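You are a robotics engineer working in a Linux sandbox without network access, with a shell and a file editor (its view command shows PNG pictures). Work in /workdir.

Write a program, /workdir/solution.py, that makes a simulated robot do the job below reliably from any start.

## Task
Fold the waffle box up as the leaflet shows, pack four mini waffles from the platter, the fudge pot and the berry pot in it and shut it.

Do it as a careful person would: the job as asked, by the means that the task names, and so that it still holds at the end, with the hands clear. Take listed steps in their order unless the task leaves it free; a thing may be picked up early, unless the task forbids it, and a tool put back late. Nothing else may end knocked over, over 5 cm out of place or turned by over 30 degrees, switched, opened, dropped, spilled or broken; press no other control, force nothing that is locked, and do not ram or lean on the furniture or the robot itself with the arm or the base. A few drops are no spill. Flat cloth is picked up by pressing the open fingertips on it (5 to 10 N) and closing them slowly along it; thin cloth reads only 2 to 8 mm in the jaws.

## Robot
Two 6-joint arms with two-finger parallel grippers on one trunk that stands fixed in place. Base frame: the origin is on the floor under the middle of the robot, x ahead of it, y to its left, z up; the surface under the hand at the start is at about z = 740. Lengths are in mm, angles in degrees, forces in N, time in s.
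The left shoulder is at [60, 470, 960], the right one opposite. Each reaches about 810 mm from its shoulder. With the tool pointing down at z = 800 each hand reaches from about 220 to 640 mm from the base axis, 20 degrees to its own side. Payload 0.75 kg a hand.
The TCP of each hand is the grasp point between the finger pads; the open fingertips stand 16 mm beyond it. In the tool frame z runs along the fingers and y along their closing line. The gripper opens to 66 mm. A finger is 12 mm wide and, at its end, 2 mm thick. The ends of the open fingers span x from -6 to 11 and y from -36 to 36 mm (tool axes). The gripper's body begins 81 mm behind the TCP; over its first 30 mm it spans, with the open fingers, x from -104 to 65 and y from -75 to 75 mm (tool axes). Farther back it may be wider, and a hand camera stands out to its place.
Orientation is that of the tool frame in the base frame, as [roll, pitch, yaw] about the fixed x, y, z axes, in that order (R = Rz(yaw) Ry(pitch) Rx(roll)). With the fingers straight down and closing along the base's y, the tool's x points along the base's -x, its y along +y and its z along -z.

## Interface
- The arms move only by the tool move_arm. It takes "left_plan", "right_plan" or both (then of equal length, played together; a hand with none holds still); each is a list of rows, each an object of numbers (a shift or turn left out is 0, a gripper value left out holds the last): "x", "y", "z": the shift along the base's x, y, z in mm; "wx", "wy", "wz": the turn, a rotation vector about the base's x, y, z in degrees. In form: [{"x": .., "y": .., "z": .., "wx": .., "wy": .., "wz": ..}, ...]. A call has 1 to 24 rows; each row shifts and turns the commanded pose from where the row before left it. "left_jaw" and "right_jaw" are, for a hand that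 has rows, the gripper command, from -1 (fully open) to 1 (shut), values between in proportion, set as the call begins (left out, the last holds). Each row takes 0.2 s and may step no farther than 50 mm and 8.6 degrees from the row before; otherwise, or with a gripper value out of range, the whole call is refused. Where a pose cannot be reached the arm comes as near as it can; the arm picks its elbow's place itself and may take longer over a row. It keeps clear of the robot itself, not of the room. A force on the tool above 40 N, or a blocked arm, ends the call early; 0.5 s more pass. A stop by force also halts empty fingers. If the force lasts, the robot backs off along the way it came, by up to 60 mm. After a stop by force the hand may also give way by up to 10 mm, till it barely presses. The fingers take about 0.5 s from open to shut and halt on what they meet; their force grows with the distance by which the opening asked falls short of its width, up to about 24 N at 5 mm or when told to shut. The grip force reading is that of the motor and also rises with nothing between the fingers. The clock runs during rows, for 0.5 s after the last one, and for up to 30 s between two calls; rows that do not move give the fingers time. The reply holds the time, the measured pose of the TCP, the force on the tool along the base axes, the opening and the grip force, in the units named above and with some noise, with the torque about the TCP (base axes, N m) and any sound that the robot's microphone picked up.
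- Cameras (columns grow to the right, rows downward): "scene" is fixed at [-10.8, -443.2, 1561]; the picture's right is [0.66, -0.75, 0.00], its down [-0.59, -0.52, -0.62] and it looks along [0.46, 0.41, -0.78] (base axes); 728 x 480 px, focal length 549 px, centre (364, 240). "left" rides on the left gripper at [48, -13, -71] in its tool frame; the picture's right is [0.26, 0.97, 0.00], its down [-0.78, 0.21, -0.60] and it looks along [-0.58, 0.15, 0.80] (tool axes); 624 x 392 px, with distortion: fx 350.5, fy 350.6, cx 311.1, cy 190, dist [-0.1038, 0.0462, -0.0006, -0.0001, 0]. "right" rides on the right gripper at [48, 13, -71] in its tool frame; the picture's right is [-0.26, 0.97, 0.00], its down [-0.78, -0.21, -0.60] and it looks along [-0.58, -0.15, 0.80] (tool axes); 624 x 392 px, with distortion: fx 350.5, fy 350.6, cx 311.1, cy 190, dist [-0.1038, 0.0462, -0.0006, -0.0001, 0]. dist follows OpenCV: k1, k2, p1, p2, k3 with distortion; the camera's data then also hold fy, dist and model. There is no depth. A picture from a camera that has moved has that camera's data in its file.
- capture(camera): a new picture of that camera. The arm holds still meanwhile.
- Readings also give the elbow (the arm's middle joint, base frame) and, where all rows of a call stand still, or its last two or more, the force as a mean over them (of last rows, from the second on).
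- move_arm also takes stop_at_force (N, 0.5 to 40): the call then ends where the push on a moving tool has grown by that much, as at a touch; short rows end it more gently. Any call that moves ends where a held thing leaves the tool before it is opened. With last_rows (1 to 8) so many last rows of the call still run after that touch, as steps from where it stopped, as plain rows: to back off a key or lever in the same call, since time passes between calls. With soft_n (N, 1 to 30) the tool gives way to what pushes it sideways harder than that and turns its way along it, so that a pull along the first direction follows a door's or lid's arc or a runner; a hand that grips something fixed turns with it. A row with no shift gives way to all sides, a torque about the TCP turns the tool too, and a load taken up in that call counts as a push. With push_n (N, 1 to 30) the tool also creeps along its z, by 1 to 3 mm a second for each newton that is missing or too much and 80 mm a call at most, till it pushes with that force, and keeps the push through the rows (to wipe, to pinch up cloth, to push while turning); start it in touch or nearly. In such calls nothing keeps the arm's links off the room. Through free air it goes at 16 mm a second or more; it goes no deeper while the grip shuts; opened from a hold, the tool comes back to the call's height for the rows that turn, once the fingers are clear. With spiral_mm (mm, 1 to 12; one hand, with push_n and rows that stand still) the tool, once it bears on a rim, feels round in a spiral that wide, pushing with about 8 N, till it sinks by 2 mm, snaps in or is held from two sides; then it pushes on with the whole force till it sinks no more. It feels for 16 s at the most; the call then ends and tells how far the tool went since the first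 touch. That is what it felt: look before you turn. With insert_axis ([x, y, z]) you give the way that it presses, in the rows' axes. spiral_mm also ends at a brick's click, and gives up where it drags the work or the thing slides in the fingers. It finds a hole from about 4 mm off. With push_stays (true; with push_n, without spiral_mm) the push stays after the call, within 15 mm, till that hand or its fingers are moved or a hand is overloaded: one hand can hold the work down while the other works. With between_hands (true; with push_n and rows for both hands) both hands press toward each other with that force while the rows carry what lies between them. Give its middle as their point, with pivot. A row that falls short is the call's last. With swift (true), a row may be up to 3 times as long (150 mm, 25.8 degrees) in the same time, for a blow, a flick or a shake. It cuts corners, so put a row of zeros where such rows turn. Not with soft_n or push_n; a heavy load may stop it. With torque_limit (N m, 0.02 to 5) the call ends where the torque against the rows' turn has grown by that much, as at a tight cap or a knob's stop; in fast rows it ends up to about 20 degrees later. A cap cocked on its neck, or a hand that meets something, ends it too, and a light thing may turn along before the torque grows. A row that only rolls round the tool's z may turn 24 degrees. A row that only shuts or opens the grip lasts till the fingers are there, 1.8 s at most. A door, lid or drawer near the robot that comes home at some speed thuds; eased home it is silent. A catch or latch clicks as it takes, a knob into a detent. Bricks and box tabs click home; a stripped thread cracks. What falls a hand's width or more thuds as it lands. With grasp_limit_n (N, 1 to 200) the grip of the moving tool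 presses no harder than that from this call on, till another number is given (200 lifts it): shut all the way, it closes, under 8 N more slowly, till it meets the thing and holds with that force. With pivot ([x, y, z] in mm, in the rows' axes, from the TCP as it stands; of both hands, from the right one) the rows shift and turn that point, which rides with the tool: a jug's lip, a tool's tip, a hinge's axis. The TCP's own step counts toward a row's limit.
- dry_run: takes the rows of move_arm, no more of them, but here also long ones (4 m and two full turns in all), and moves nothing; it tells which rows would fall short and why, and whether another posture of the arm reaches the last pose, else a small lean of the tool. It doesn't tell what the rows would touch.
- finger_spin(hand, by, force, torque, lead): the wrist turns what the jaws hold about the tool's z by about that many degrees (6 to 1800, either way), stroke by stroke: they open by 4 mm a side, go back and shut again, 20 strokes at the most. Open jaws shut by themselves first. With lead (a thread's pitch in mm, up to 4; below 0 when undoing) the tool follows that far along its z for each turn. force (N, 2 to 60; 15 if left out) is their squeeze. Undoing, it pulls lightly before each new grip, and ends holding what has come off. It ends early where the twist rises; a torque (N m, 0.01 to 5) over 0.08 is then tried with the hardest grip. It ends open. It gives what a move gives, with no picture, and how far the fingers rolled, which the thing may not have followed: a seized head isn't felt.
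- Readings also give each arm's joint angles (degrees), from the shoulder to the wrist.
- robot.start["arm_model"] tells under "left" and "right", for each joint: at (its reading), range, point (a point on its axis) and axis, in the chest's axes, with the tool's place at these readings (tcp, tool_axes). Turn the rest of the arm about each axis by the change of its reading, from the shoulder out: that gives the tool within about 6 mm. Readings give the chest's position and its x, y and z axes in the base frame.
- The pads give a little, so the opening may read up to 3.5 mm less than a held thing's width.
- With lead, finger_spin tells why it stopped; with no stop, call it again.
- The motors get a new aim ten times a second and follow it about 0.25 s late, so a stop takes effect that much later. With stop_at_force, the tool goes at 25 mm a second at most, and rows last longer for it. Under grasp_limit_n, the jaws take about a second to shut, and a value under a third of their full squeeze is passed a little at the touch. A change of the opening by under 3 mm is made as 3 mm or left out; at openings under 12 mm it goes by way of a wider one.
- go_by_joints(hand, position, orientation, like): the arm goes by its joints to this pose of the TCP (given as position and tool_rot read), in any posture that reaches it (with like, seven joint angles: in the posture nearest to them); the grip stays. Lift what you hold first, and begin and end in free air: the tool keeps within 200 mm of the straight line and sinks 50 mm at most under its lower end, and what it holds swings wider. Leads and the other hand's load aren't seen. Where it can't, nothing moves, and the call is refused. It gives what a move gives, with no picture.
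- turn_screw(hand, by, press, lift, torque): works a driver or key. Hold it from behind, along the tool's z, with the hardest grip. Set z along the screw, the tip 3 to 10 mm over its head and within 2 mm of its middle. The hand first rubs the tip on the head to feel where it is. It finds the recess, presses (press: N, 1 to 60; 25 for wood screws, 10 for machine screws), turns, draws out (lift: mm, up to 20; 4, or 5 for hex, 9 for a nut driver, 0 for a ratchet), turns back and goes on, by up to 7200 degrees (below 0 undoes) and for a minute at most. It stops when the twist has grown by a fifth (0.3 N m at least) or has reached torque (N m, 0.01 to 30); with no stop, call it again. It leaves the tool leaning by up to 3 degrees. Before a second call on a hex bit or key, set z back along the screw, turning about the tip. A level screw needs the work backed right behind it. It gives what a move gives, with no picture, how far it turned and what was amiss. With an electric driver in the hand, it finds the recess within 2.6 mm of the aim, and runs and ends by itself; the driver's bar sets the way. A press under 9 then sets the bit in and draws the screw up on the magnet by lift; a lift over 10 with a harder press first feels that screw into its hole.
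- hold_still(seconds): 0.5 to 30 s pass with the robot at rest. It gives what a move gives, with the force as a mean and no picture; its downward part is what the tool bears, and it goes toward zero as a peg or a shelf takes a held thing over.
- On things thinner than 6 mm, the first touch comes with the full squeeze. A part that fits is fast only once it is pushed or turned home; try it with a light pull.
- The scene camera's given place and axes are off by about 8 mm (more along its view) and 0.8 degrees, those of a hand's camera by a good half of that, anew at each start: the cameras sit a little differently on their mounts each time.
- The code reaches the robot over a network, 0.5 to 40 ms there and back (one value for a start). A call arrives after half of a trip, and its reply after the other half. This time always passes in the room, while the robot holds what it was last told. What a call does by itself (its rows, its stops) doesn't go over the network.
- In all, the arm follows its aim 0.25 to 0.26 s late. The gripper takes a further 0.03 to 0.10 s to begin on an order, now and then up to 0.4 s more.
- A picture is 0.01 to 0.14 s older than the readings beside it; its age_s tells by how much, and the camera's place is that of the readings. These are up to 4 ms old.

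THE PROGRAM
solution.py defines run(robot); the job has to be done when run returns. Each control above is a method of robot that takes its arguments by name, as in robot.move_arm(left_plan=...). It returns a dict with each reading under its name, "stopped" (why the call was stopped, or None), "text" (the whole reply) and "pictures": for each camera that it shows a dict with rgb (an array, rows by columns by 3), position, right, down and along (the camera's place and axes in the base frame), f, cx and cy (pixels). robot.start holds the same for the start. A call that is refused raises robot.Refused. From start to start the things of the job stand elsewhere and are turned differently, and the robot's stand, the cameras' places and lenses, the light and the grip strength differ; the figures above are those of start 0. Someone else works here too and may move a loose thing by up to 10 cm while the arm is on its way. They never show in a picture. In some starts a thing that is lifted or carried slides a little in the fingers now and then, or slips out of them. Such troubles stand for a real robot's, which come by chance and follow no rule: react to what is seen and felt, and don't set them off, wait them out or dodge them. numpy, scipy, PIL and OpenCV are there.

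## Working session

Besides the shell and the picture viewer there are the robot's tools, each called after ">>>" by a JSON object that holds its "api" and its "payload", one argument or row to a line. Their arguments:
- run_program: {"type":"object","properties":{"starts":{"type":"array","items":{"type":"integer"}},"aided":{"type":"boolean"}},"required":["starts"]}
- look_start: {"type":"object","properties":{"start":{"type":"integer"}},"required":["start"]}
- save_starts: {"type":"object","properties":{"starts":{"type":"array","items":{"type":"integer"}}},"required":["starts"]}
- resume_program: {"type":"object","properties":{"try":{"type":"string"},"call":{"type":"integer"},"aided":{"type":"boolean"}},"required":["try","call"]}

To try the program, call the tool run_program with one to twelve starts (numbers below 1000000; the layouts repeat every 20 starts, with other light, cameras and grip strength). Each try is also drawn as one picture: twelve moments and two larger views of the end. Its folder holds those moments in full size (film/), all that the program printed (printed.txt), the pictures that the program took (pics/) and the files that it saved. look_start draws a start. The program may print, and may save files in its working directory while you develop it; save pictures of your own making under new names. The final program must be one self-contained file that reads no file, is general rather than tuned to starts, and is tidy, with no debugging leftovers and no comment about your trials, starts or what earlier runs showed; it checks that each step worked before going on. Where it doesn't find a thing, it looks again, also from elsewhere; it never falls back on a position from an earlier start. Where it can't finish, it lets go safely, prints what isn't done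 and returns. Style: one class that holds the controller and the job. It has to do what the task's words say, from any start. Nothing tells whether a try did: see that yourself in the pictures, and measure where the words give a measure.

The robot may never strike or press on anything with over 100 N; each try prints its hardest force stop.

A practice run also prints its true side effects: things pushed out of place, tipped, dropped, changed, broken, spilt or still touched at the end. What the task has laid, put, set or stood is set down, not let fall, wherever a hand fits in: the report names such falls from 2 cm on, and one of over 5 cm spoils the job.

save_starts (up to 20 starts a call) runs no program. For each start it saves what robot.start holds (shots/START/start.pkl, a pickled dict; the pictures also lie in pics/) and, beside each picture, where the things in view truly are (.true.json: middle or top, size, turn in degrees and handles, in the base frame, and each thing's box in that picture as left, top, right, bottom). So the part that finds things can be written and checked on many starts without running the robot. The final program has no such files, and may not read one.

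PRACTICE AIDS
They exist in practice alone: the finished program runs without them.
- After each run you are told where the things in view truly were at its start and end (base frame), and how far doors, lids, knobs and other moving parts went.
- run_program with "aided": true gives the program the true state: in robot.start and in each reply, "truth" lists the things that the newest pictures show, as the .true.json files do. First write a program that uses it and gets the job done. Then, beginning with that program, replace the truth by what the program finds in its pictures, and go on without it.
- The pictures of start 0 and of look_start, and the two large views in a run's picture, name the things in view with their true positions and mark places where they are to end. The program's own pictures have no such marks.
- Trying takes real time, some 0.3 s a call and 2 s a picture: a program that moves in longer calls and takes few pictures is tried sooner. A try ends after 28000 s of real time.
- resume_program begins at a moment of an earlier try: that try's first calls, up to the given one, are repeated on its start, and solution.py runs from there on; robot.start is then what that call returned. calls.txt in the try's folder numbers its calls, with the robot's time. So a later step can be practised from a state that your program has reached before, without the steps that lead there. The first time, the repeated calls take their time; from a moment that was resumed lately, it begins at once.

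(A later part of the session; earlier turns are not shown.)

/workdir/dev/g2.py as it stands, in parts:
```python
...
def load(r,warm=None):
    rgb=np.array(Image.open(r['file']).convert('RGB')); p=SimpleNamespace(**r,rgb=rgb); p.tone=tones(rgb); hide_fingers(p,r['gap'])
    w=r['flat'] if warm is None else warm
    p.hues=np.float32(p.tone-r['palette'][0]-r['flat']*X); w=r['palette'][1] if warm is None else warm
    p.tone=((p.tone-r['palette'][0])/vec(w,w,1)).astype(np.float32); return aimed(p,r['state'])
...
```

```bash
cd /workdir; cat dev/hooks.py dev/build.py dev/sum.sh dev/s4.py dev/s5.py dev/s8.py; cat src/d_poses.py
```

```text
# ======================================================================= development hooks
import pickle, os, traceback, zlib
np.set_printoptions(precision=1, suppress=True, linewidth=200)
TRUE_NAME = {'near side':'left side','far side':'right side','near front ear':'left front ear','far front ear':'right front ear','near back ear':'left back ear','far back ear':'right back ear','near wing':'left lid wing','far wing':'right lid wing','flap':'lid flap'}
SHORT = {'near side':'N','far side':'F','near front ear':'Nfe','far front ear':'Ffe','near back ear':'Nbe','far back ear':'Fbe','near wing':'Nw','far wing':'Fw','flap':'flap','front wall':'fw','wall top':'top','inner wall':'in','back wall':'bw','lid':'lid'}
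class Spy:
    def __init__(c, robot): c._r=robot; c.n=0; c.Refused=robot.Refused; c.start=robot.start; c.truth={}; c.raw=None; c.t=0; c.things=[]
    def __getattr__(c, k):
        f=getattr(c._r,k)
        def g(**kw):
            c.n+=1
            try: r=f(**kw)
            except c.Refused as e: log('REFUSED',k,str(e)[:150]); raise
            c.t=r.get('t',c.t)
            if k=='capture':
                c.raw=r['pictures'][kw['camera']]; c.things=r.get('truth') or []
                for t in c.things: c.truth[t['name'].replace('waffle box ','')]=t
            if r.get('stopped'): log(f'  #{c.n} STOP',r['stopped'][:80])
            if 'out of reach' in r.get('text',''): log(f'  #{c.n} SHORT',[l[:300] for l in r['text'].splitlines() if 'out of reach' in l])
            if r.get('heard'): log(f'  #{c.n} HEARD',r['heard'])
            return r
        return g
def log(*a,to=('log.txt','trace.txt')):
    for n in to:
        with open(n,'a') as f: print(*a,file=f)
class Dev(WaffleBoxJob):
    gauge=np.zeros(2)
    def picture(self, name):
        p=super().picture(name); r=self.robot
        rec={k:v for k,v in vars(p).items() if k not in('tone','hues')}; rec.update(n=r.n,palette=self.palettes[name],gap=None if name==SCENE else self.gap(name),truth=r.things)
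        self.shots.append(rec)
        with open('shots.pkl','ab') as f: pickle.dump(dict(rec,state=self.state,by=[f.name for f in traceback.extract_stack() if f.name not in('picture','view','<listcomp>')][-1]),f)
        return p
    def versus(self):
        T=self.robot.truth; b=T.get('waffle box'); out=''
        if b: out+='d(%.1f %.1f %.1f|%d)'%(*(self.box-[*b['centre'][:2],b['yaw']]),b['tilt'])
        for n,s in SHORT.items():
            t=T.get(TRUE_NAME.get(n,n),{}).get('now'); e=self.state[FOLD[n]]
            if t is not None and (abs(t-self.told.get(n,0))>2.5 or abs(t-e)>4): out+=f' {s}={t:.0f}/{e:.0f}'; self.told[n]=t
        return out
    def fit_box(self,*a):
        r=super().fit_box(*a); self.fits.append('%d:%d'%r[1:]); return r
    def look(self,*hands,scans=None):
        self.robot.truth={}; self.shots=[]; self.fits=[]; before=(self.state.copy(),dict(self.folds))
        try: return super().look(*hands,scans=scans)
        finally:
            log(f'  #{self.robot.n} t{self.robot.t:.0f} look {"".join(h[0] for h in hands)} (%.0f %.0f %.0f)'%tuple(self.box),self.versus(),*self.fits,self.held() if self.load else '')
            self.mark(f'n{self.robot.n}')
            with open('looks.pkl','ab') as f: pickle.dump(dict(n=self.robot.n,shots=self.shots,before=before,scans=scans,state=self.state,truth=self.robot.truth),f)
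    def peek(self,tag='',cam=SCENE):
        self.robot.truth={}; self.robot.capture(camera=cam); T=self.robot.truth; b=T.get('waffle box')
        log(f'  #{self.robot.n} peek',tag,b and (b['centre'][:2],b['yaw'],b['tilt']),' '.join(f"{s}={T[TRUE_NAME.get(n,n)]['now']:.0f}" for n,s in SHORT.items() if abs(T.get(TRUE_NAME.get(n,n),{}).get('now',0))>2))
    def calibrate(self):
        self.shots=[]
        try: super().calibrate()
        finally:
            log('  cal',self.versus(),self.error(LEFT),self.error(RIGHT),self.state[ERRORS[SCENE]])
            pickle.dump(self.shots,open(f'cal{self.robot.n}.pkl','wb'))
    def rep(self,hand,tag=''):
        a=linkage(hand,self.true_joints(hand),self.error(hand)); B=turn(-self.box[2]*Z); g=self.gap(hand)
        tips=[B@(a.tcp+a.tool@(TIP+k*g/2*Y)-vec(*self.box[:2],TABLE)) for k in (1,-1)]
        I=lambda v,f='%.1f':','.join(f%x for x in v)
        log(f'    #{self.robot.n}',tag,hand[0],*map(I,tips[:1+(g>9)]),'g',g,'%.0f'%self.reply[hand+'_finger_force'],'F',I(B@self.reply[hand+'_contact_force'],'%.0f'),'lag',I(B@self.lag(hand),'%.0f'),to=['trace.txt'])
    def play(self,paths,*a,**k):
        try: return super().play(paths,*a,**k)
        finally:
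            f=[f for f in traceback.extract_stack() if f.name not in('play','follow','move','swing','shift','clamp','settle')][-1]
            if getattr(self,'quiet',None) is not None: self.quiet.append(self.reply['right_contact_force'][2])
            else:
                for h in paths: self.rep(h,f'{f.name}:{f.lineno}')
            if getattr(self,'trace',None): self.peek(cam=SCENE if self.trace is True else self.trace)
    def check_hold(self,hand,thickness=2):
        log(f'  #{self.robot.n} hold {hand[0]} gap',self.gap(hand),'lag',turn(-self.box[2]*Z)@self.lag(hand)); super().check_hold(hand,thickness)
    def logged(self,step):
        def f():
            try: step()
            except RuntimeError as e: log('ERR',*[f'{f.name}:{f.lineno}' for f in traceback.extract_tb(e.__traceback__)[1:]],str(e)[:90]); raise
        return f
    def goods_truth(self):
        return ' '.join(t['name'][0]+'(%.0f %.0f %.0f|%.0f %d)'%(*self.in_box_frame(vec(*t['centre'][:2])+self.gauge),t['centre'][2]-740,wrap(t['yaw']-self.box[2],90),t['tilt']) for t in self.robot.things if 'mini' in t['name'] or 'pot' in t['name'])
    def say(self,things): return ' '.join(t.kind.name[0]+'(%.0f %.0f|%.0f)'%(*self.in_box_frame(t.frame),wrap(t.frame[2]-self.box[2],90) if t.look.tilt==0 else t.frame[2])+(f'T{t.look.tilt}' if t.look.tilt else '') for t in things)
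    def look_in_box(self,n):
        r=super().look_in_box(n); b=self.robot.truth.get('waffle box')
        if b: self.gauge=self.box[:2]-b['centre'][:2]
        log('    in box',self.say(r)); log('      true',self.goods_truth()); return r
    def seek(self,kind):
        r=super().seek(kind); log(f'    #{self.robot.n} seek',self.say(r)); log('      true',self.goods_truth()); return r
    def pick_up(self,thing,az):
        super().pick_up(thing,az); log(f'    #{self.robot.n} pick',self.say([thing]),'az %.0f'%az,'h',thing.height,self.gap(RIGHT))
    def sight(self,thing,camera,within):
        seen=fit_thing([thing.look],thing.frame,thing.height,camera)
        log(f'    #{self.robot.n} sight',seen and (seen.frame-thing.frame)[:2],to=['trace.txt']); return super().sight(thing,camera,within)
    def feel_down(self,pose,frame):
        self.quiet=[]
        try: r=None; r=super().feel_down(pose,frame); return r
        finally: q=self.quiet; self.quiet=None; log(f'    #{self.robot.n} felt',r if r is None else '%.1f'%r,'F',*q); self.rep(RIGHT,'felt')
    def held(self):
        a=linkage(RIGHT,self.true_joints(RIGHT),self.error(RIGHT)); tip=a.tcp+a.tool@vec(3.5,0,16)
        T=[t for t in self.robot.things if 'mini' in t['name'] or 'pot' in t['name']]
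        if not T: return ''
        t=min(T,key=lambda t:np.linalg.norm(vec(*t['centre'])-tip))
        return ' held(%.0f %.0f %.0f|%d) g%.0f'%(*((vec(*t['centre'])+np.r_[self.gauge,0]-tip)@turn(self.box[2]*Z)),t['tilt'],self.gap(RIGHT))
    def put_in_box(self,slot):
        if EXTRA.get((self.no,'put')) and not getattr(self,'faked',0): self.faked=1; self.state[0]+=8
        super().put_in_box(slot); log(f'    #{self.robot.n} put',slot[:2],'held at',self.goods_truth(),to=['trace.txt']); log('    put',slot[:2],to=['log.txt'])
    def mark(self,i):
        pickle.dump(({k:v for k,v in vars(self).items() if k not in('robot','shots','reply','no','trace','load','packed','emptied')},{k:v for k,v in self.reply.items() if k!='pictures'},self.robot.n),open(f'mark{i}.pkl','wb'))
def run(robot):
    job=Dev(Spy(robot)); job.told={}; job.shots=[]; first=0
    job.no=int(re.findall(r'start(\d+)',os.getcwd())[-1]); RESUME=RESUMES.get(job.no); log('clock',__import__('time').strftime('%H:%M:%S'))
    if RESUME:
        first=RESUME[1]; d,job.reply,job.robot.n=pickle.load(open(f'/workdir/runs/{RESUME[0]}/mark{first}.pkl','rb')); vars(job).update(d)
    else: job.begin()
    plan=job.plan(); job.trace=None
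    if isinstance(first,str):
        job.folds.update({n:job.state[FOLD[n]] for n in CARD.names})
        try: first=trial(job)
        except Exception as e: log(*[f'{f.name}:{f.lineno}' for f in traceback.extract_tb(e.__traceback__)],repr(e)[:90]); print('FAILED',repr(e)[:90]); first=None
        if first is None: job.mark(f'n{job.robot.n}'); job.peek('end'); return
    for i in range(first,min(len(plan),LAST+1)):
        job.mark(i); log(f'== {i} #{job.robot.n} t{job.robot.t:.0f}',plan[i][0])
        try:
            if (job.no,i) in EXTRA: log('EXTRA'); EXTRA[job.no,i](job)
            if not job.attempt(plan[i][0],job.logged(plan[i][1]),plan[i][2]): print('GAVE UP',i,plan[i][0]); log('GAVE UP'); break
        except Exception as e:
            log(*[f'{f.name}:{f.lineno}' for f in traceback.extract_tb(e.__traceback__)],repr(e)[:90]); print('FAILED',i,plan[i][0],repr(e)[:90]); break
    else: job.mark(i+1); log(f'== {i+1} #{job.robot.n} end'); print('done')
    job.peek('end')
"""build.py final | dev [LAST] [RUN STAGE]..."""
import sys,glob,pickle
a=sys.argv[1:]
src=''.join(open(f).read() for f in sorted(glob.glob('/workdir/src/[a-h]_*.py')))
if a[0]=='final': src+=open('/workdir/src/z_main.py').read()
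else:
    res={int(r.split('start')[1]):(r,int(m) if m.isdigit() else m) for r,m in zip(a[2::2],a[3::2])}
    src+=f'RESUMES={res!r}; LAST={int(a[1]) if len(a)>1 else 99}\n'+open('/workdir/dev/hooks.py').read()
    src+=open('/workdir/dev/extra.py').read()
    if any(isinstance(m,str) for r,m in res.values()): src+=open('/workdir/dev/trial.py').read()
    for r,m in res.values(): print('resume',r,'call',pickle.load(open(f'/workdir/runs/{r}/mark{m}.pkl','rb'))[2])
compile(src,'solution.py','exec'); open('/workdir/solution.py','w').write(src); print(src.count('\n'),'lines')
#!/bin/bash
# summary of a multi-start run: sum.sh RUN
for d in runs/$1_start*; do
  echo "--- $d $(grep -E '^== ' $d/log.txt | tail -1 | cut -c1-40) | $(tail -1 $d/log.txt | sed -E 's/.*peek end//' | cut -c1-110)"
  grep -E 'ERR|STOP|SHORT|REFUSED|GAVE|Error' $d/log.txt | grep -v 'held thing left' | cut -c1-170 | head -${2:-6}
done
# regression: stored surveys of full runs with the new finder
exec(open('/workdir/dev/off.py').read())
def rebuild(run,rec):
    p=load_shot(run,rec); t=SimpleNamespace(**rec); t.tone=tones(p.rgb); hide_fingers(t,rec['gap'],rec['state'])
    p.hues=np.float32(t.tone-rec['palette'][0]-rec.get('flat',FLAT[run])*X); return aimed(p,rec['state'])
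FLAT={}
def recs(run):
    R=list(pickles(f'/workdir/runs/{run}/shots.pkl')); FLAT[run]=np.median([r['warmth'] for r in R if r['by']=='calibrate']); return R
if __name__=='__main__':
  for run in sys.argv[1:]:
    for r in recs(run):
        if r['by']!='seek': continue
        cam=hide_floor(rebuild(run,r)); box=r['state'][BOX]
        w=lambda g:np.abs((g[...,:2]-box[:2])@turn(box[2]*Z)[:2,:2]).max(-1)-SIDE_HINGE>20
        t0=time.time(); T=[t for k in GOODS for t in find_things(k,cam,False,w)]
        tr=[t for t in r['truth'] if ('pot' in t['name'] or 'mini' in t['name']) and w(vec(*t['centre']))]
        marg=[]
        for t in T:
            if t.kind is POT:
                a=fit_thing(FALLEN_POTS,t.frame,8,cam,[o for o in T if o is not t and o.kind is POT]); marg.append('%d/%d'%(t.score,a.score if a else 0))
        print(run,r['n'],len(tr),''.join(t.kind.name[0] if t.look.tilt==0 else 'T' for t in T),*marg,'%.1fs'%(time.time()-t0))
__name__='x'; exec(open('/workdir/dev/s4.py').read())
def outline(im,look,frame,h,cam,col):
    d=silhouette(look,frame,h,cam)
    for k in (1,2): cv2.drawContours(im,cv2.findContours(np.uint8(d==k),cv2.RETR_LIST,cv2.CHAIN_APPROX_NONE)[0],-1,col,1)
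def tile(run,r,crop=None):
    cam=hide_floor(rebuild(run,r)); box=r['state'][BOX]
    w=lambda g:np.abs((g[...,:2]-box[:2])@turn(box[2]*Z)[:2,:2]).max(-1)-SIDE_HINGE>20
    T=find_things(POT,cam,False,w); im=cam.rgb.copy()
    for t in T: outline(im,t.look,t.frame,t.height,cam,(0,0,255) if t.look.tilt==0 else (255,0,0))
    cv2.putText(im,f"{run[4:]} {r['n']}",(5,20),0,.6,(255,255,0),2)
    return im,T
if len(sys.argv)>1 and sys.argv[1]=='show':
    ims=[]
    for a in sys.argv[2:]:
        run,n=a.split(':'); ims.append(tile(run,next(r for r in recs(run) if r['n']==int(n)))[0])
    show(ims)
__name__='x'; exec(open('/workdir/dev/s4.py').read())
for a in sys.argv[1:]:
    run,ns=a.split(':'); R=recs(run)
    for n in ns.split(','):
        r=next(r for r in R if r['n']==int(n)) if n!='s' else next(r for r in R if r['by']=='seek')
        cam=hide_floor(rebuild(run,r)); box=r['state'][BOX]
        w=lambda g:np.abs((g[...,:2]-box[:2])@turn(box[2]*Z)[:2,:2]).max(-1)-SIDE_HINGE>20
        t0=time.time()
        for t in find_things(POT,cam,False,w):
            m=min((q for q in r['truth'] if 'pot' in q['name']),key=lambda q:apart(vec(*q['centre']),t.frame),default=None)
            h=np.nanmedian(cam.hues[silhouette(t.look,t.frame,8,cam)==1],0)
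            print(run[4:],n,m['name'][0]+str(m['tilt']) if m and apart(vec(*m['centre']),t.frame)<30 else 'FALSE',t.look.tilt,t.frame,'%d'%t.score,h,'r-b %.2f'%(h[0]-h[1]),'%.0fs'%(time.time()-t0))
# ---------------------------------------------------------------------------------- poses

OPEN, SHUT = 66, 0
FULL_GRIP = 200
TIP = vec(1.5, 0, 16)             # the point between the ends of the fingers
BASE = vec(0, 0, 0)               # the base frame, raised to the table top, as x, y, yaw

# Where the box is put for each part of the work, so that the arms reach it: x, y, yaw.
FOR_SIDES, FOR_FRONT, FOR_BACK = vec(385, 75, 0), vec(358, 50, -8), vec(385, 50, -15)
FOR_FLAP, FOR_PACKING = vec(355, 55, 5), vec(370, -30, 3)

FRONT_SCANS = {"front wall": (0, 92), "wall top": (0, 95)}

PARKED = {LEFT: (vec(330, 400, 230), leaning(-15, 0), TIP),
          RIGHT: (vec(330, -400, 230), leaning(15, 0), TIP)}

# Views that calibrate a hand: y of the point looked at, azimuth, tilt, roll and distance.
VIEWS = {
    LEFT: [(120, 5, 45, -105, 320), (240, 50, 45, -150, 240), (240, -85, 15, -15, 280),
           (0, -10, 25, 90, 320), (0, -160, 30, -120, 280), (60, -70, 40, 150, 280),
           (240, 80, 10, 30, 280)],
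    RIGHT: [(-120, 100, 20, -30, 320), (-120, 145, 35, 60, 320), (0, 40, 30, -90, 320),
            (-120, -20, 40, 165, 280), (-120, -65, 30, -165, 240), (60, 10, 40, -105, 320),
            (60, 100, 40, 105, 320)]}

# The right hand's views of the goods: x, y and z of its fingertips, azimuth and tilt.
BOX_VIEWS = [(-45, 15, 170, 0, -14), (-30, -45, 230, 90, -14), (15, -75, 230, 120, -21)]
SURVEYS = [(315, -330, 230, 12, 0), (290, -230, 210, 0, 0), (290, -440, 210, 10, 0),
           (260, -330, 230, 10, -18), (430, -440, 200, 55, 0), (400, -160, 220, 15, 5),
           (400, -400, 180, -10, 5), (330, -330, 220, 95, 0)]


def placed(pose, frame):
    """A pose given in a frame on the table, in the base frame."""
    place, axes, tip = pose
    heading = turn(frame[2] * Z)
    return vec(frame[0], frame[1], TABLE) + heading @ place, heading @ axes, tip


def backed(pose, distance):
    place, axes, tip = pose
    return place - distance * axes[:, 2], axes, tip


def view_pose(hand, target, axes, distance):
    """The pose from which the hand's camera has `target` in the middle of its picture."""
    mirror = -1 if hand == LEFT else 1
    return target, axes, vec(48, 13 * mirror, -71) + distance * vec(-0.58, -0.15 * mirror, 0.8)


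def pinch_pose(hinge, out, inside, height, tilt, gap):
    """The jaws astride a panel that lies toward `out`, the inner fingertip `inside` its hinge."""
    axes = turn(tilt * np.cross(out, Z)) @ tool_axes(-Z, np.abs(out))
    return hinge - inside * out + height * Z, axes, TIP - out.sum() * gap / 2 * Y


def wall_pose(hinge, out, angle, radius):
    """The jaws on both faces of a wall that stands at `angle`, `radius` from its hinge."""
    axis = np.cross(out, Z)
    return (hinge + HALF_CARD * Z + radius * turn(angle * axis) @ out,
            turn((angle - 90) * axis) @ tool_axes(-Z, np.abs(out)), TIP)


def ear_pose(sx, sy, angle, height):
    """The jaws, from above, on both faces of an ear that is folded by `angle`."""
    along = vec(-sx * sin(angle), sy * cos(angle), 0)
    facing = sx if sy > 0 else 1
    return (vec(sx * SIDE_HINGE, sy * EAR_HINGE, height) + 40 * along,
            tool_axes(-Z, np.cross(-Z, facing * along)), TIP)


def ear_angle(sx, sy, camera, state):
    """An ear's fold, from the flutes along its top edge; None if they do not show."""
    angles, radii = np.arange(-12.0, 121), np.arange(8.0, 58)[:, None]
    along = np.stack([-sx * sin(angles), sy * cos(angles), 0 * angles], -1)[:, None]
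    edge = radii * along + np.interp(radii, (39.3, 59.2), (48.9, 38.6)) * Z
    edge = edge @ turn(sx * (state[FOLD[f"{SIDES[sx]} side"]] - 90) * Y)
    edge = (edge + vec(sx * SIDE_HINGE, sy * EAR_HINGE, HALF_CARD)) @ turn(-state[2] * Z)
    bright = sample(camera.tone, project(camera, edge + vec(*state[:2], TABLE)))[..., 2]
    ripple = np.abs(2 * bright[:, 4:-4] - bright[:, 8:] - bright[:, :-8]).clip(0, 0.5)
    ripple = np.convolve(np.median(np.nan_to_num(ripple), 1), np.ones(3) / 3, "same")
    return angles[ripple.argmax()] if ripple.max() > 0.2 else None


def heading(angle):
    """A direction in the box's middle plane: 0 points toward the lid's end, 90 up."""
    return vec(0, cos(angle), sin(angle))


def profile_pose(place, slope, finger=0, lean=0):
    """The jaws in the box's middle plane, coming from `heading(slope)`.

    `finger` moves the point that is put at `place` along the closing line, toward the finger
    that is nearer the lid when the hand points down."""
    closing = heading(slope - 90)
    return place, turn(-lean * closing) @ tool_axes(-heading(slope), closing), TIP + finger * Y


def tray_pose(height, tilt=0):
    """The jaws on the finished front wall, the tray tipped forward by `tilt`."""
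    return profile_pose(vec(28, -98.2, 0) + turn(tilt * X) @ vec(0, 4.9, height), 90 + tilt)


def back_hinge(tilt=0):
    return -98.2 * Y + turn(tilt * X) @ vec(0, 194.9, HALF_CARD)


def flap_pose(rise, fold, tilt=0, slope=None):
    """The jaws on the flap, folded by `fold`, when back wall and lid rise at `rise`."""
    place = back_hinge(tilt) + (WALL + LID) * heading(rise) + 22 * heading(rise + fold)
    return profile_pose(place, rise + fold if slope is None else slope, lean=15)


def wing_pose(sx, rise, fold):
    """The jaws on a wing, folded by `fold`, coming from the flap's end of the lid."""
    along = heading(rise)
    out = sx * cos(fold) * X + sin(fold) * heading(rise + 90)
    place = back_hinge() + sx * WING_HINGE * X + 198 * along + 30 * out
    return place, tool_axes(-cos(25) * along - sin(25) * out, np.cross(out, along)), TIP


def on_front_flap(wall, top, distance):
    """A point on the outer face of the inner wall, `distance` from the front wall's top."""
    return (vec(0, -END_HINGE, HALF_CARD) + WALL * heading(180 - wall)
            + distance * heading(180 - wall - top) + HALF_CARD * heading(270 - wall - top))


def on_back(rise, distance):
    """A point on the outside of the back wall and the lid, when both rise at `rise`."""
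    return back_hinge() + distance * heading(rise) + HALF_CARD * heading(rise - 90)


def on_flap(ajar, fold):
    """A point on the outside of the flap, folded by `fold`, when the lid is `ajar`."""
    along = 180 - ajar + fold
    return (back_hinge() + WALL * Z + LID * heading(180 - ajar) + 32 * heading(along)
            + HALF_CARD * heading(along - 90))


def holding_pose(thing, height, short=0):
    """The jaws on a thing that stands at `height`, or `short` of it; in the thing's frame."""
    return vec(-short, 0, height + thing.kind.hold), leaning(0, thing.lean), vec(3.5, 0, 16)
```

```bash
cd /workdir; ls runs | tail -30; cat dev/off.py | head -40
```

```text
121_start1002
121_start1003
121_start1004
121_start1005
121_start1006
121_start1007
121_start1008
121_start1009
121_start1010
121_start1011
122_start1012
122_start1013
122_start1014
122_start1015
122_start1016
122_start1017
122_start1018
122_start1019
122_start1020
122_start1021
122_start1022
122_start1023
123_start0
123_start1
123_start2
123_start3
123_start5
123_start6
123_start7
123_start9
# offline helpers for the real program
import sys,pickle,json,glob,time
sys.path.insert(0,'/workdir/dev')
import numpy as np
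np.set_printoptions(precision=2,suppress=True,linewidth=200)
for f in sorted(glob.glob('/workdir/src/[a-d]_*.py')): exec(compile(open(f).read(),f,'exec'))
def mk(name,raw,joints=None,gap=66,last={}):
    p=SimpleNamespace(name=name,eye=vec(*raw['position']),axes=Rotation.from_matrix(np.column_stack([raw[k] for k in ('right','down','along')])).as_matrix(),focal=vec(raw['f'],raw.get('fy',raw['f'])),centre=vec(raw['cx'],raw['cy']),distortion=vec(*raw.get('dist',(0,)*5)),joints=joints,rgb=raw['rgb'])
    t=p.tone=tones(raw['rgb'])
    if name!='scene': hide_fingers(p,gap,np.zeros(STATE_SIZE))
    table,warm=palette(p,USUAL_PALETTE); p.tone=((t-table)/vec(warm,warm,1)).astype(np.float32); p.warm=warm
    return p
def overlay(p,state,scale=1):
    cam=aimed(p,state); im=p.rgb.copy(); card=posed_card(state)
    if scale!=1: im=cv2.resize(im,None,fx=scale,fy=scale,interpolation=cv2.INTER_CUBIC)
    for u in project(cam,card.rim):
        if abs(u).max()<3000: cv2.circle(im,tuple(int(v) for v in ((u+.5)*scale-.5)*8),6,(255,0,0),-1,cv2.LINE_AA,3)
    return im
def show(ims,cols=3,out='/tmp/m.png'):
    from PIL import Image
    h=max(i.shape[0] for i in ims); w=max(i.shape[1] for i in ims); W=np.zeros((h*((len(ims)+cols-1)//cols),w*cols,3),np.uint8)
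    for k,i in enumerate(ims): W[k//cols*h:k//cols*h+i.shape[0],k%cols*w:k%cols*w+i.shape[1]]=i
    Image.fromarray(W).save(out)
from PIL import Image
def load_shot(run,rec,files=None):
    """rebuild a picture from a hooks record"""
    fs=files or sorted(glob.glob(f'/workdir/runs/{run}/pics/*_{rec["name"]}.json'))
    lines=[l.split() for l in open(f'/workdir/runs/{run}/calls.txt')]
    caps=[int(l[0]) for l in lines if l[-1]=='capture' and l[0].isdigit()]
    allp=[f for f in sorted(glob.glob(f'/workdir/runs/{run}/pics/*.png'),key=lambda f:int(f.split('/')[-1].split('_')[0])) if not f.split('/')[-1].startswith('000_')]
    f=allp[caps.index(rec['n'])-len(caps)]
    assert rec['name'] in f,(f,rec['name'])
    rgb=np.array(Image.open(f).convert('RGB'))
    p=SimpleNamespace(**rec,rgb=rgb,file=f); p.tone=tones(rgb)
    if p.name!='scene': hide_fingers(p,rec['gap'],rec.get('state',np.zeros(STATE_SIZE)))
    table,warm=rec['palette']; p.tone=((p.tone-table)/vec(warm,warm,1)).astype(np.float32)
    return p
def pickles(f):
    f=open(f,'rb')
    while True:
```

```bash
cd /workdir; for d in runs/123_start*; do echo "--- $d"; grep -E 'DROPPED|seek|pick|ERR|GAVE|^== ' $d/log.txt | tail -n +9 | cut -c1-150; done | head -150
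```

```text
--- runs/123_start0
    #215 seek w(-60 -410|9) p(105 -371|-1) p(86 -290|-1)
    #241 pick w(-61 -410|9) az 10 h 8.0 46.3
== 0 #266 t342
    #268 seek p(105 -371|-1) p(86 -290|-1)
    #293 pick p(105 -371|9) az 10 h 8.0 41.2
  DROPPED berry pot [458.0, -311.0, 764.0] -88.0 0 [748.0, 780.0]
== 1 #312 t398
    #314 seek p(85 -289|-1) p(-21 -368|-1)
    #339 pick p(-21 -367|9) az 10 h 8.0 41.2
  DROPPED berry pot [382.0, -255.0, 764.0] 5.0 0 [748.0, 780.0]
== 2 #358 t458
    #360 seek p(86 -290|-1)
    #385 pick p(86 -290|9) az 10 h 8.0 41.0
--- runs/123_start1
== 0 #251 t328
    #253 seek p(96 -379|7) p(74 -297|7)
    #278 pick p(76 -298|17) az 10 h 8.0 40.7
  DROPPED fudge pot [457.0, -209.0, 756.0] 145.0 0 [740.0, 772.0]
== 1 #297 t388
    #299 seek p(96 -379|7)
    #324 pick p(96 -379|17) az 10 h 8.0 41.9
  DROPPED fudge pot [457.0, -209.0, 756.0] 145.0 0 [740.0, 772.0]
== 2 #343 t450
    #345 seek p(-60 -331|7)
    #370 pick p(-60 -330|17) az 10 h 8.0 42.8
--- runs/123_start2
    #215 seek w(23 -350|4) p(108 -355|8) p(105 -439|8)
    #241 pick w(25 -352|4) az -4 h 8.0 42.9
== 0 #266 t350
    #268 seek p(106 -439|8) p(108 -355|8)
    #293 pick p(105 -439|18) az 10 h 8.0 41.8
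  DROPPED berry pot [416.0, -311.0, 764.0] -30.0 0 [748.0, 780.0]
== 1 #312 t410
    #314 seek p(108 -356|8)
    #339 pick p(108 -355|18) az 10 h 8.0 42.2
  DROPPED berry pot [416.0, -311.0, 764.0] -30.0 0 [748.0, 780.0]
== 2 #358 t470
    #360 seek p(32 -382|-50)T79
    #385 pick p(33 -382|47)T79 az 40 h 8.0 33.3
    #412 seek p(-62 -427|308)T79 p(-19 -406|8)
    #437 pick p(-62 -425|46)T79 az 38 h 8.0 33.3
    #464 seek p(-59 -345|-51)T79 p(-19 -406|8)
    #489 pick p(-20 -406|18) az 10 h 8.0 41.4
--- runs/123_start3
    #214 pick w(12 -288|4) az -8 h 8.0 45.8
ERR aside:1973 take:1634 seek:1910 seek:1497 no waffle is to be seen
ERR aside:1973 take:1634 seek:1910 seek:1497 no waffle is to be seen
ERR aside:1973 take:1634 seek:1910 seek:1497 no waffle is to be seen
ERR aside:1973 take:1634 seek:1910 seek:1497 no waffle is to be seen
== 0 #335 t510
    #337 seek p(95 -300|14) p(84 -383|14)
    #362 pick p(95 -300|24) az 10 h 8.0 42.0
  DROPPED fudge pot [391.0, -318.0, 764.0] -89.0 0 [748.0, 780.0]
== 1 #381 t566
    #383 seek p(83 -383|14)
    #408 pick p(83 -383|24) az 10 h 8.0 42.0
  DROPPED fudge pot [391.0, -318.0, 764.0] -89.0 0 [748.0, 780.0]
== 2 #427 t624
    #429 seek p(-30 -387|14)
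    #454 pick p(-31 -387|24) az 10 h 8.0 42.0
--- runs/123_start5
== 0 #245 t324
    #247 seek p(80 -356|1) p(57 -275|1)
    #272 pick p(56 -275|11) az 10 h 8.0 41.6
  DROPPED fudge pot [464.0, -257.0, 764.0] -53.0 0 [748.0, 780.0]
== 1 #291 t382
    #293 seek p(80 -356|1) p(6 -286|1)
    #318 pick p(6 -285|11) az 10 h 8.0 41.9
  DROPPED fudge pot [416.0, -298.0, 769.0] -83.0 80 [735.0, 802.0]
== 2 #343 t450
    #345 seek p(80 -356|1) p(-43 -326|2)T79
    #370 pick p(-43 -325|1)T79 az 2 h 8.0 38.6
ERR take:1640 help_pot_up:1628 lower_load:1594 feel_down:1918 feel_down:1553 follow:912 play:1888 play:892 carry_on:847 stopped in row 3 (right hand):
    #387 seek p(80 -355|1)
    #412 pick p(79 -356|11) az 10 h 8.0 42.1
--- runs/123_start6
== 0 #248 t334
    #250 seek p(96 -292|23) p(106 -375|23) p(-17 -275|258)T79
    #275 pick p(106 -375|33) az 10 h 8.0 40.5
  DROPPED berry pot [449.0, -298.0, 764.0] -94.0 0 [748.0, 780.0]
== 1 #294 t393
    #296 seek p(96 -292|23) p(8 -339|23)
    #321 pick p(8 -340|33) az 10 h 8.0 40.5
  DROPPED berry pot [351.0, -211.0, 761.0] 160.0 80 [733.0, 788.0]
== 2 #346 t463
    #348 seek p(-92 -257|129)T79 p(96 -292|23) p(-19 -277|261)T79
ERR take:1640 help_pot_up:1625 pick_up:1912 pick_up:1587 move:919 follow:912 play:1888 play:892 carry_on:847 stopped in row 5 (right hand): the held t
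    #391 seek p(90 -287|23) p(4 -260|292)T79
    #416 pick p(90 -286|33) az 10 h 8.0 42.0
--- runs/123_start7
== 0 #251 t326
    #253 seek p(85 -360|-20) p(73 -276|-20)
    #278 pick p(72 -277|-10) az 10 h 8.0 42.2
  DROPPED fudge pot [451.0, -215.0, 762.0] -7.0 26 [735.0, 789.0]
== 1 #303 t398
    #305 seek p(85 -360|-20)
    #330 pick p(84 -360|-10) az 10 h 8.0 42.4
  DROPPED fudge pot [453.0, -212.0, 761.0] -6.0 21 [736.0, 786.0]
== 2 #355 t468
    #357 seek p(-20 -259|270)T79
ERR take:1640 help_pot_up:1625 pick_up:1912 pick_up:1577 sight:1915 sight:1565 the pot is no longer where it was
    #374 seek p(-33 -243|-20)
    #403 pick p(-30 -243|-10) az 10 h 0.0 46.4
--- runs/123_start9
== 0 #250 t326
    #252 seek p(141 -385|30) p(132 -301|30)
    #277 pick p(133 -301|40) az 10 h 8.0 42.2
  DROPPED fudge pot [485.0, -302.0, 764.0] -75.0 0 [748.0, 780.0]
== 1 #296 t382
    #298 seek p(152 -392|30) p(101 -358|30)
    #323 pick p(101 -357|40) az 10 h 8.0 42.2
  DROPPED fudge pot [469.0, -233.0, 764.0] 15.0 0 [748.0, 780.0]
== 2 #342 t445
    #344 seek p(152 -392|30) p(86 -289|30)
    #369 pick p(86 -288|40) az 10 h 8.0 41.8
```

```bash
cd /workdir; sed -n '/== 2/,$p' runs/123_start6/trace.txt | cut -c1-220 | head -40; echo; sed -n '/== 2/,$p' runs/123_start5/trace.txt | cut -c1-220 | head -30; python3 - <<'E'
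import json,glob
f=sorted(glob.glob('/workdir/shots/0/pics/*.true.json')+glob.glob('/workdir/shots/0/*.true.json'))
for g in f:
    d=json.load(open(g))
    T=d if isinstance(d,list) else d.get('things',d)
    for t in T:
        if 'waffle box' not in t['name']: print(g[-24:],{k:t[k] for k in t if k not in('box',)})
    break
E
```

```text
== 2 #346 t463
    #347 seek:1493 r 10.0,-359.5,226.5 47.2,-413.4,226.9 g 65.5 0 F 1,1,-2 lag 0,-3,3
    #348 seek p(-92 -257|129)T79 p(96 -292|23) p(-19 -277|261)T79
      true m(93 -530 10|22 0) m(31 -531 10|22 0) m(-37 -529 10|22 0) m(-101 -530 10|23 0) f(99 -292 24|38 0) b(-87 -252 21|3 80)
    #349 pick_up:1572 r -33.3,-280.9,141.1 24.3,-312.2,141.2 g 65.5 0 F 0,1,2 lag 2,-5,1
    #350 pick_up:1573 r -33.8,-281.5,78.1 24.0,-312.5,78.2 g 65.5 0 F -0,1,1 lag 3,-5,1
    #351 sight [2.5 3. ]
    #352 pick_up:1578 r -17.1,-251.2,50.3 40.4,-282.8,50.6 g 65.5 0 F 0,-1,2 lag 4,-0,4
    #374 felt 0.0 F 1.7 1.4 1.7 1.3 1.9 1.8 1.5 2.8 3.2 2.9 2.0 1.4 2.2 2.2 1.1 2.9 1.0 0.9 1.8 2.1 2.9 8.4
    #374 felt r -13.6,-250.8,10.0 43.9,-282.1,9.9 g 65.5 0 F -1,-2,8 lag 2,-4,2
    #375 sight [ 1.  -0.5]
    #376 pick_up:1584 r 5.3,-259.2,9.9 32.6,-274.1,10.1 g 31.1 3 F 1,-2,8 lag -2,-4,2
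  #377 STOP stopped in row 5 (right hand): the held thing left the tool; the commanded pose 
    #379 pick_up:1587 r 14.1,-264.7,66.6 g 0.0 26 F -2,-1,-0 lag -0,-0,-0
ERR take:1640 help_pot_up:1625 pick_up:1912 pick_up:1587 move:919 follow:912 play:1888 play:892 carry_on:847 stopped in row 5 (right hand): the held thing left the tool; the commanded pose is now the
    #380 <lambda>:1758 r 14.1,-264.6,66.6 g 0.0 25 F -0,-2,0 lag -0,-0,-0
    #381 <lambda>:1759 r 3.3,-258.5,66.8 25.3,-270.4,66.9 g 25.0 0 F 0,-0,-1 lag -0,-0,-0
    #382 <lambda>:1760 r -5.2,-274.7,134.9 16.8,-286.5,135.1 g 25.0 0 F 1,2,-3 lag -1,-0,-1
    #383 <lambda>:1761 r -5.7,-274.3,199.7 16.3,-286.2,199.8 g 25.0 0 F -0,-1,-2 lag -0,-0,0
    #384 park:959 r 50.2,-422.7,231.2 90.4,-474.9,231.3 g 65.9 0 F 3,2,0 lag -1,0,-1
    #385 <lambda>:1758 l -249.6,319.9,231.8 -237.6,255.1,234.0 g 65.9 0 F -2,-0,-0 lag -1,-0,-1
    #386 <lambda>:1759 l -249.5,319.9,231.8 -237.5,255.2,234.0 g 65.9 0 F -1,-0,-1 lag -1,-0,-1
    #387 <lambda>:1760 l -248.8,322.9,300.5 -236.8,258.1,302.5 g 65.9 0 F 1,0,-2 lag -1,-1,1
    #388 <lambda>:1761 l -248.7,322.9,300.8 -236.8,258.1,302.8 g 65.9 0 F 0,1,-3 lag -1,-1,0
    #389 park:959 l -241.0,322.8,230.3 -232.3,257.4,230.2 g 65.9 0 F -0,0,3 lag -0,0,-0
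    #390 seek:1493 r 10.5,-364.2,230.6 48.1,-418.3,230.5 g 65.9 0 F -1,-2,-1 lag -0,2,-1
    #391 seek p(90 -287|23) p(4 -260|292)T79
      true m(93 -530 10|22 0) m(31 -531 10|22 0) m(-37 -529 10|22 0) m(-101 -530 10|23 0) f(93 -286 24|37 0) b(-37 -242 20|-38 80)
    #392 pick_up:1572 r 146.8,-218.5,141.1 182.4,-274.0,140.9 g 65.9 0 F -3,-3,0 lag 1,-2,1
    #393 pick_up:1573 r 147.4,-218.1,79.1 183.2,-273.4,78.9 g 65.9 0 F 1,0,2 lag 0,-2,1
    #394 sight [-0.5  0.5]
    #395 pick_up:1578 r 176.0,-203.8,52.3 211.5,-259.4,52.5 g 65.9 0 F -1,-2,0 lag 1,3,2
    #413 felt 0.0 F 2.4 1.5 -1.8 1.4 1.4 1.8 -0.1 1.9 2.2 1.9 2.5 1.7 1.3 0.9 1.3 1.7 2.4 1.0
    #413 felt r 175.8,-201.0,18.6 211.4,-256.5,18.8 g 65.9 0 F 0,0,1 lag 0,-0,1
    #414 sight [ 0.  -0.5]
    #415 pick_up:1584 r 182.3,-211.3,18.0 204.7,-246.7,18.1 g 42.0 4 F -1,-2,4 lag 1,-0,1
    #416 pick_up:1587 r 180.9,-210.3,90.9 203.6,-245.6,90.9 g 42.0 4 F 1,-0,-3 lag 2,-1,2
    #416 pick p(90 -286|33) az 10 h 8.0 42.0
    #417 put_load_back:1752 r 180.7,-209.4,91.1 203.3,-244.8,91.0 g 42.0 4 F -0,-0,0 lag 2,-2,1
    #418 put_load_back:1753 r 180.4,-209.9,91.0 203.0,-245.3,90.9 g 42.0 4 F 1,0,-4 lag 3,-1,2

== 2 #343 t450
    #344 seek:1493 r -138.9,-328.6,227.1 -123.8,-392.8,227.3 g 66.0 0 F -0,-0,-2 lag -1,1,3
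    #345 seek p(80 -356|1) p(-43 -326|2)T79
      true m(79 -515 10|1 0) m(16 -516 10|1 0) m(-52 -515 10|1 0) m(-115 -516 10|1 0) f(-39 -325 29|8 80) b(84 -354 24|6 0)
    #346 pick_up:1572 r -67.4,-297.7,139.4 -63.6,-363.6,139.4 g 66.0 0 F 1,0,1 lag -3,2,3
    #347 pick_up:1573 r -67.6,-296.4,76.8 -63.9,-362.3,76.8 g 66.0 0 F 0,0,3 lag -3,0,3
    #348 sight [0. 1.]
    #349 pick_up:1578 r -36.7,-297.7,48.4 -34.5,-363.6,48.8 g 66.0 0 F -2,-2,2 lag 2,5,6
    #367 felt 0.0 F 1.8 1.1 1.9 2.8 1.7 2.9 2.1 2.1 0.7 2.1 2.0 3.1 1.3 1.6 1.3 1.4 1.1 1.5
    #367 felt r -35.3,-292.6,14.4 -33.0,-358.6,14.5 g 66.0 0 F -2,-1,2 lag -2,-0,5
    #368 sight [0.5 0. ]
    #369 pick_up:1584 r -33.4,-306.7,14.0 -32.0,-345.3,13.9 g 38.6 2 F -0,-1,0 lag -3,0,6
    #370 pick_up:1587 r -34.0,-307.5,85.8 -32.5,-346.1,85.8 g 38.6 2 F -0,-0,-3 lag -1,1,7
    #370 pick p(-43 -325|1)T79 az 2 h 8.0 38.6
    #371 help_pot_up:1627 r -59.9,-392.8,88.0 -86.8,-420.6,88.0 g 38.6 2 F 4,3,-2 lag -2,1,5
    #372 lower_load:1593 r -59.5,-392.1,54.1 -86.2,-419.9,54.1 g 38.6 3 F 1,0,0 lag -2,1,4
  #373 STOP stopped in row 3 (right hand): the held thing left the tool; the commanded pose 
    #375 felt None F -0.4
    #375 felt r -70.1,-404.5,51.7 g 6.4 0 F -1,-0,-0 lag -0,0,-0
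ERR take:1640 help_pot_up:1628 lower_load:1594 feel_down:1918 feel_down:1553 follow:912 play:1888 play:892 carry_on:847 stopped in row 3 (right hand): the held thing left the tool; the commanded pose is now the
    #376 <lambda>:1758 r -72.7,-406.5,51.6 g 0.0 4 F 0,0,-0 lag 0,0,0
    #377 <lambda>:1759 r -63.5,-397.7,51.8 -80.9,-415.8,51.8 g 25.1 0 F -0,-0,-1 lag -1,0,-0
    #378 <lambda>:1760 r -77.9,-384.9,118.8 -95.2,-403.0,118.8 g 25.1 0 F -0,-0,-3 lag 0,1,0
    #379 <lambda>:1761 r -77.6,-383.8,200.7 -94.8,-402.0,200.8 g 25.1 0 F 0,0,-4 lag 0,-1,-1
    #380 park:959 r -126.3,-397.7,230.5 -107.8,-461.0,230.1 g 66.0 0 F 1,1,-2 lag 1,0,-0
    #381 <lambda>:1758 l -124.5,401.0,231.5 -143.5,337.8,233.0 g 66.0 0 F -1,0,-0 lag -0,0,-1
    #382 <lambda>:1759 l -124.3,401.0,231.5 -143.3,337.8,233.0 g 66.0 0 F -0,-0,-0 lag -1,0,-1
    #383 <lambda>:1760 l -124.8,401.4,300.3 -143.9,338.3,301.7 g 66.0 0 F 1,0,-2 lag 0,1,1
    #384 <lambda>:1761 l -124.8,401.4,300.6 -143.9,338.3,302.0 g 66.0 0 F 0,0,-2 lag 0,1,0
    #385 park:959 l -125.5,404.5,230.3 -141.1,340.4,230.2 g 66.0 0 F 0,-0,2 lag 1,-2,-0
/pics/000_left.true.json {'name': 'mini waffle', 'centre': [482.0, -252.0, 758.0], 'size': [52.0, 52.0, 20.0], 'yaw': -79.0, 'tilt': 0, 'foot_top_z': [748.0, 768.0]}
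/pics/000_left.true.json {'name': 'mini waffle', 'centre': [417.0, -353.0, 758.0], 'size': [52.0, 52.0, 20.0], 'yaw': -80.0, 'tilt': 0, 'foot_top_z': [748.0, 768.0]}
/pics/000_left.true.json {'name': 'mini waffle', 'centre': [501.0, -334.0, 758.0], 'size': [52.0, 52.0, 20.0], 'yaw': -74.0, 'tilt': 0, 'foot_top_z': [748.0, 768.0]}
/pics/000_left.true.json {'name': 'mini waffle', 'centre': [398.0, -272.0, 758.0], 'size': [52.0, 52.0, 20.0], 'yaw': -75.0, 'tilt': 0, 'foot_top_z': [748.0, 768.0]}
/pics/000_left.true.json {'name': 'fudge pot', 'centre': [566.0, -233.0, 764.0], 'size': [46.0, 46.0, 32.0], 'yaw': -68.0, 'tilt': 0, 'foot_top_z': [748.0, 780.0]}
/pics/000_left.true.json {'name': 'berry pot', 'centre': [585.0, -315.0, 764.0], 'size': [46.0, 46.0, 32.0], 'yaw': -88.0, 'tilt': 0, 'foot_top_z': [748.0, 780.0]}
/pics/000_left.true.json {'name': 'platter', 'centre': [490.0, -293.0, 744.0], 'size': [160.0, 260.0, 8.0], 'yaw': -77.0, 'tilt': 0, 'foot_top_z': [740.0, 748.0]}
```

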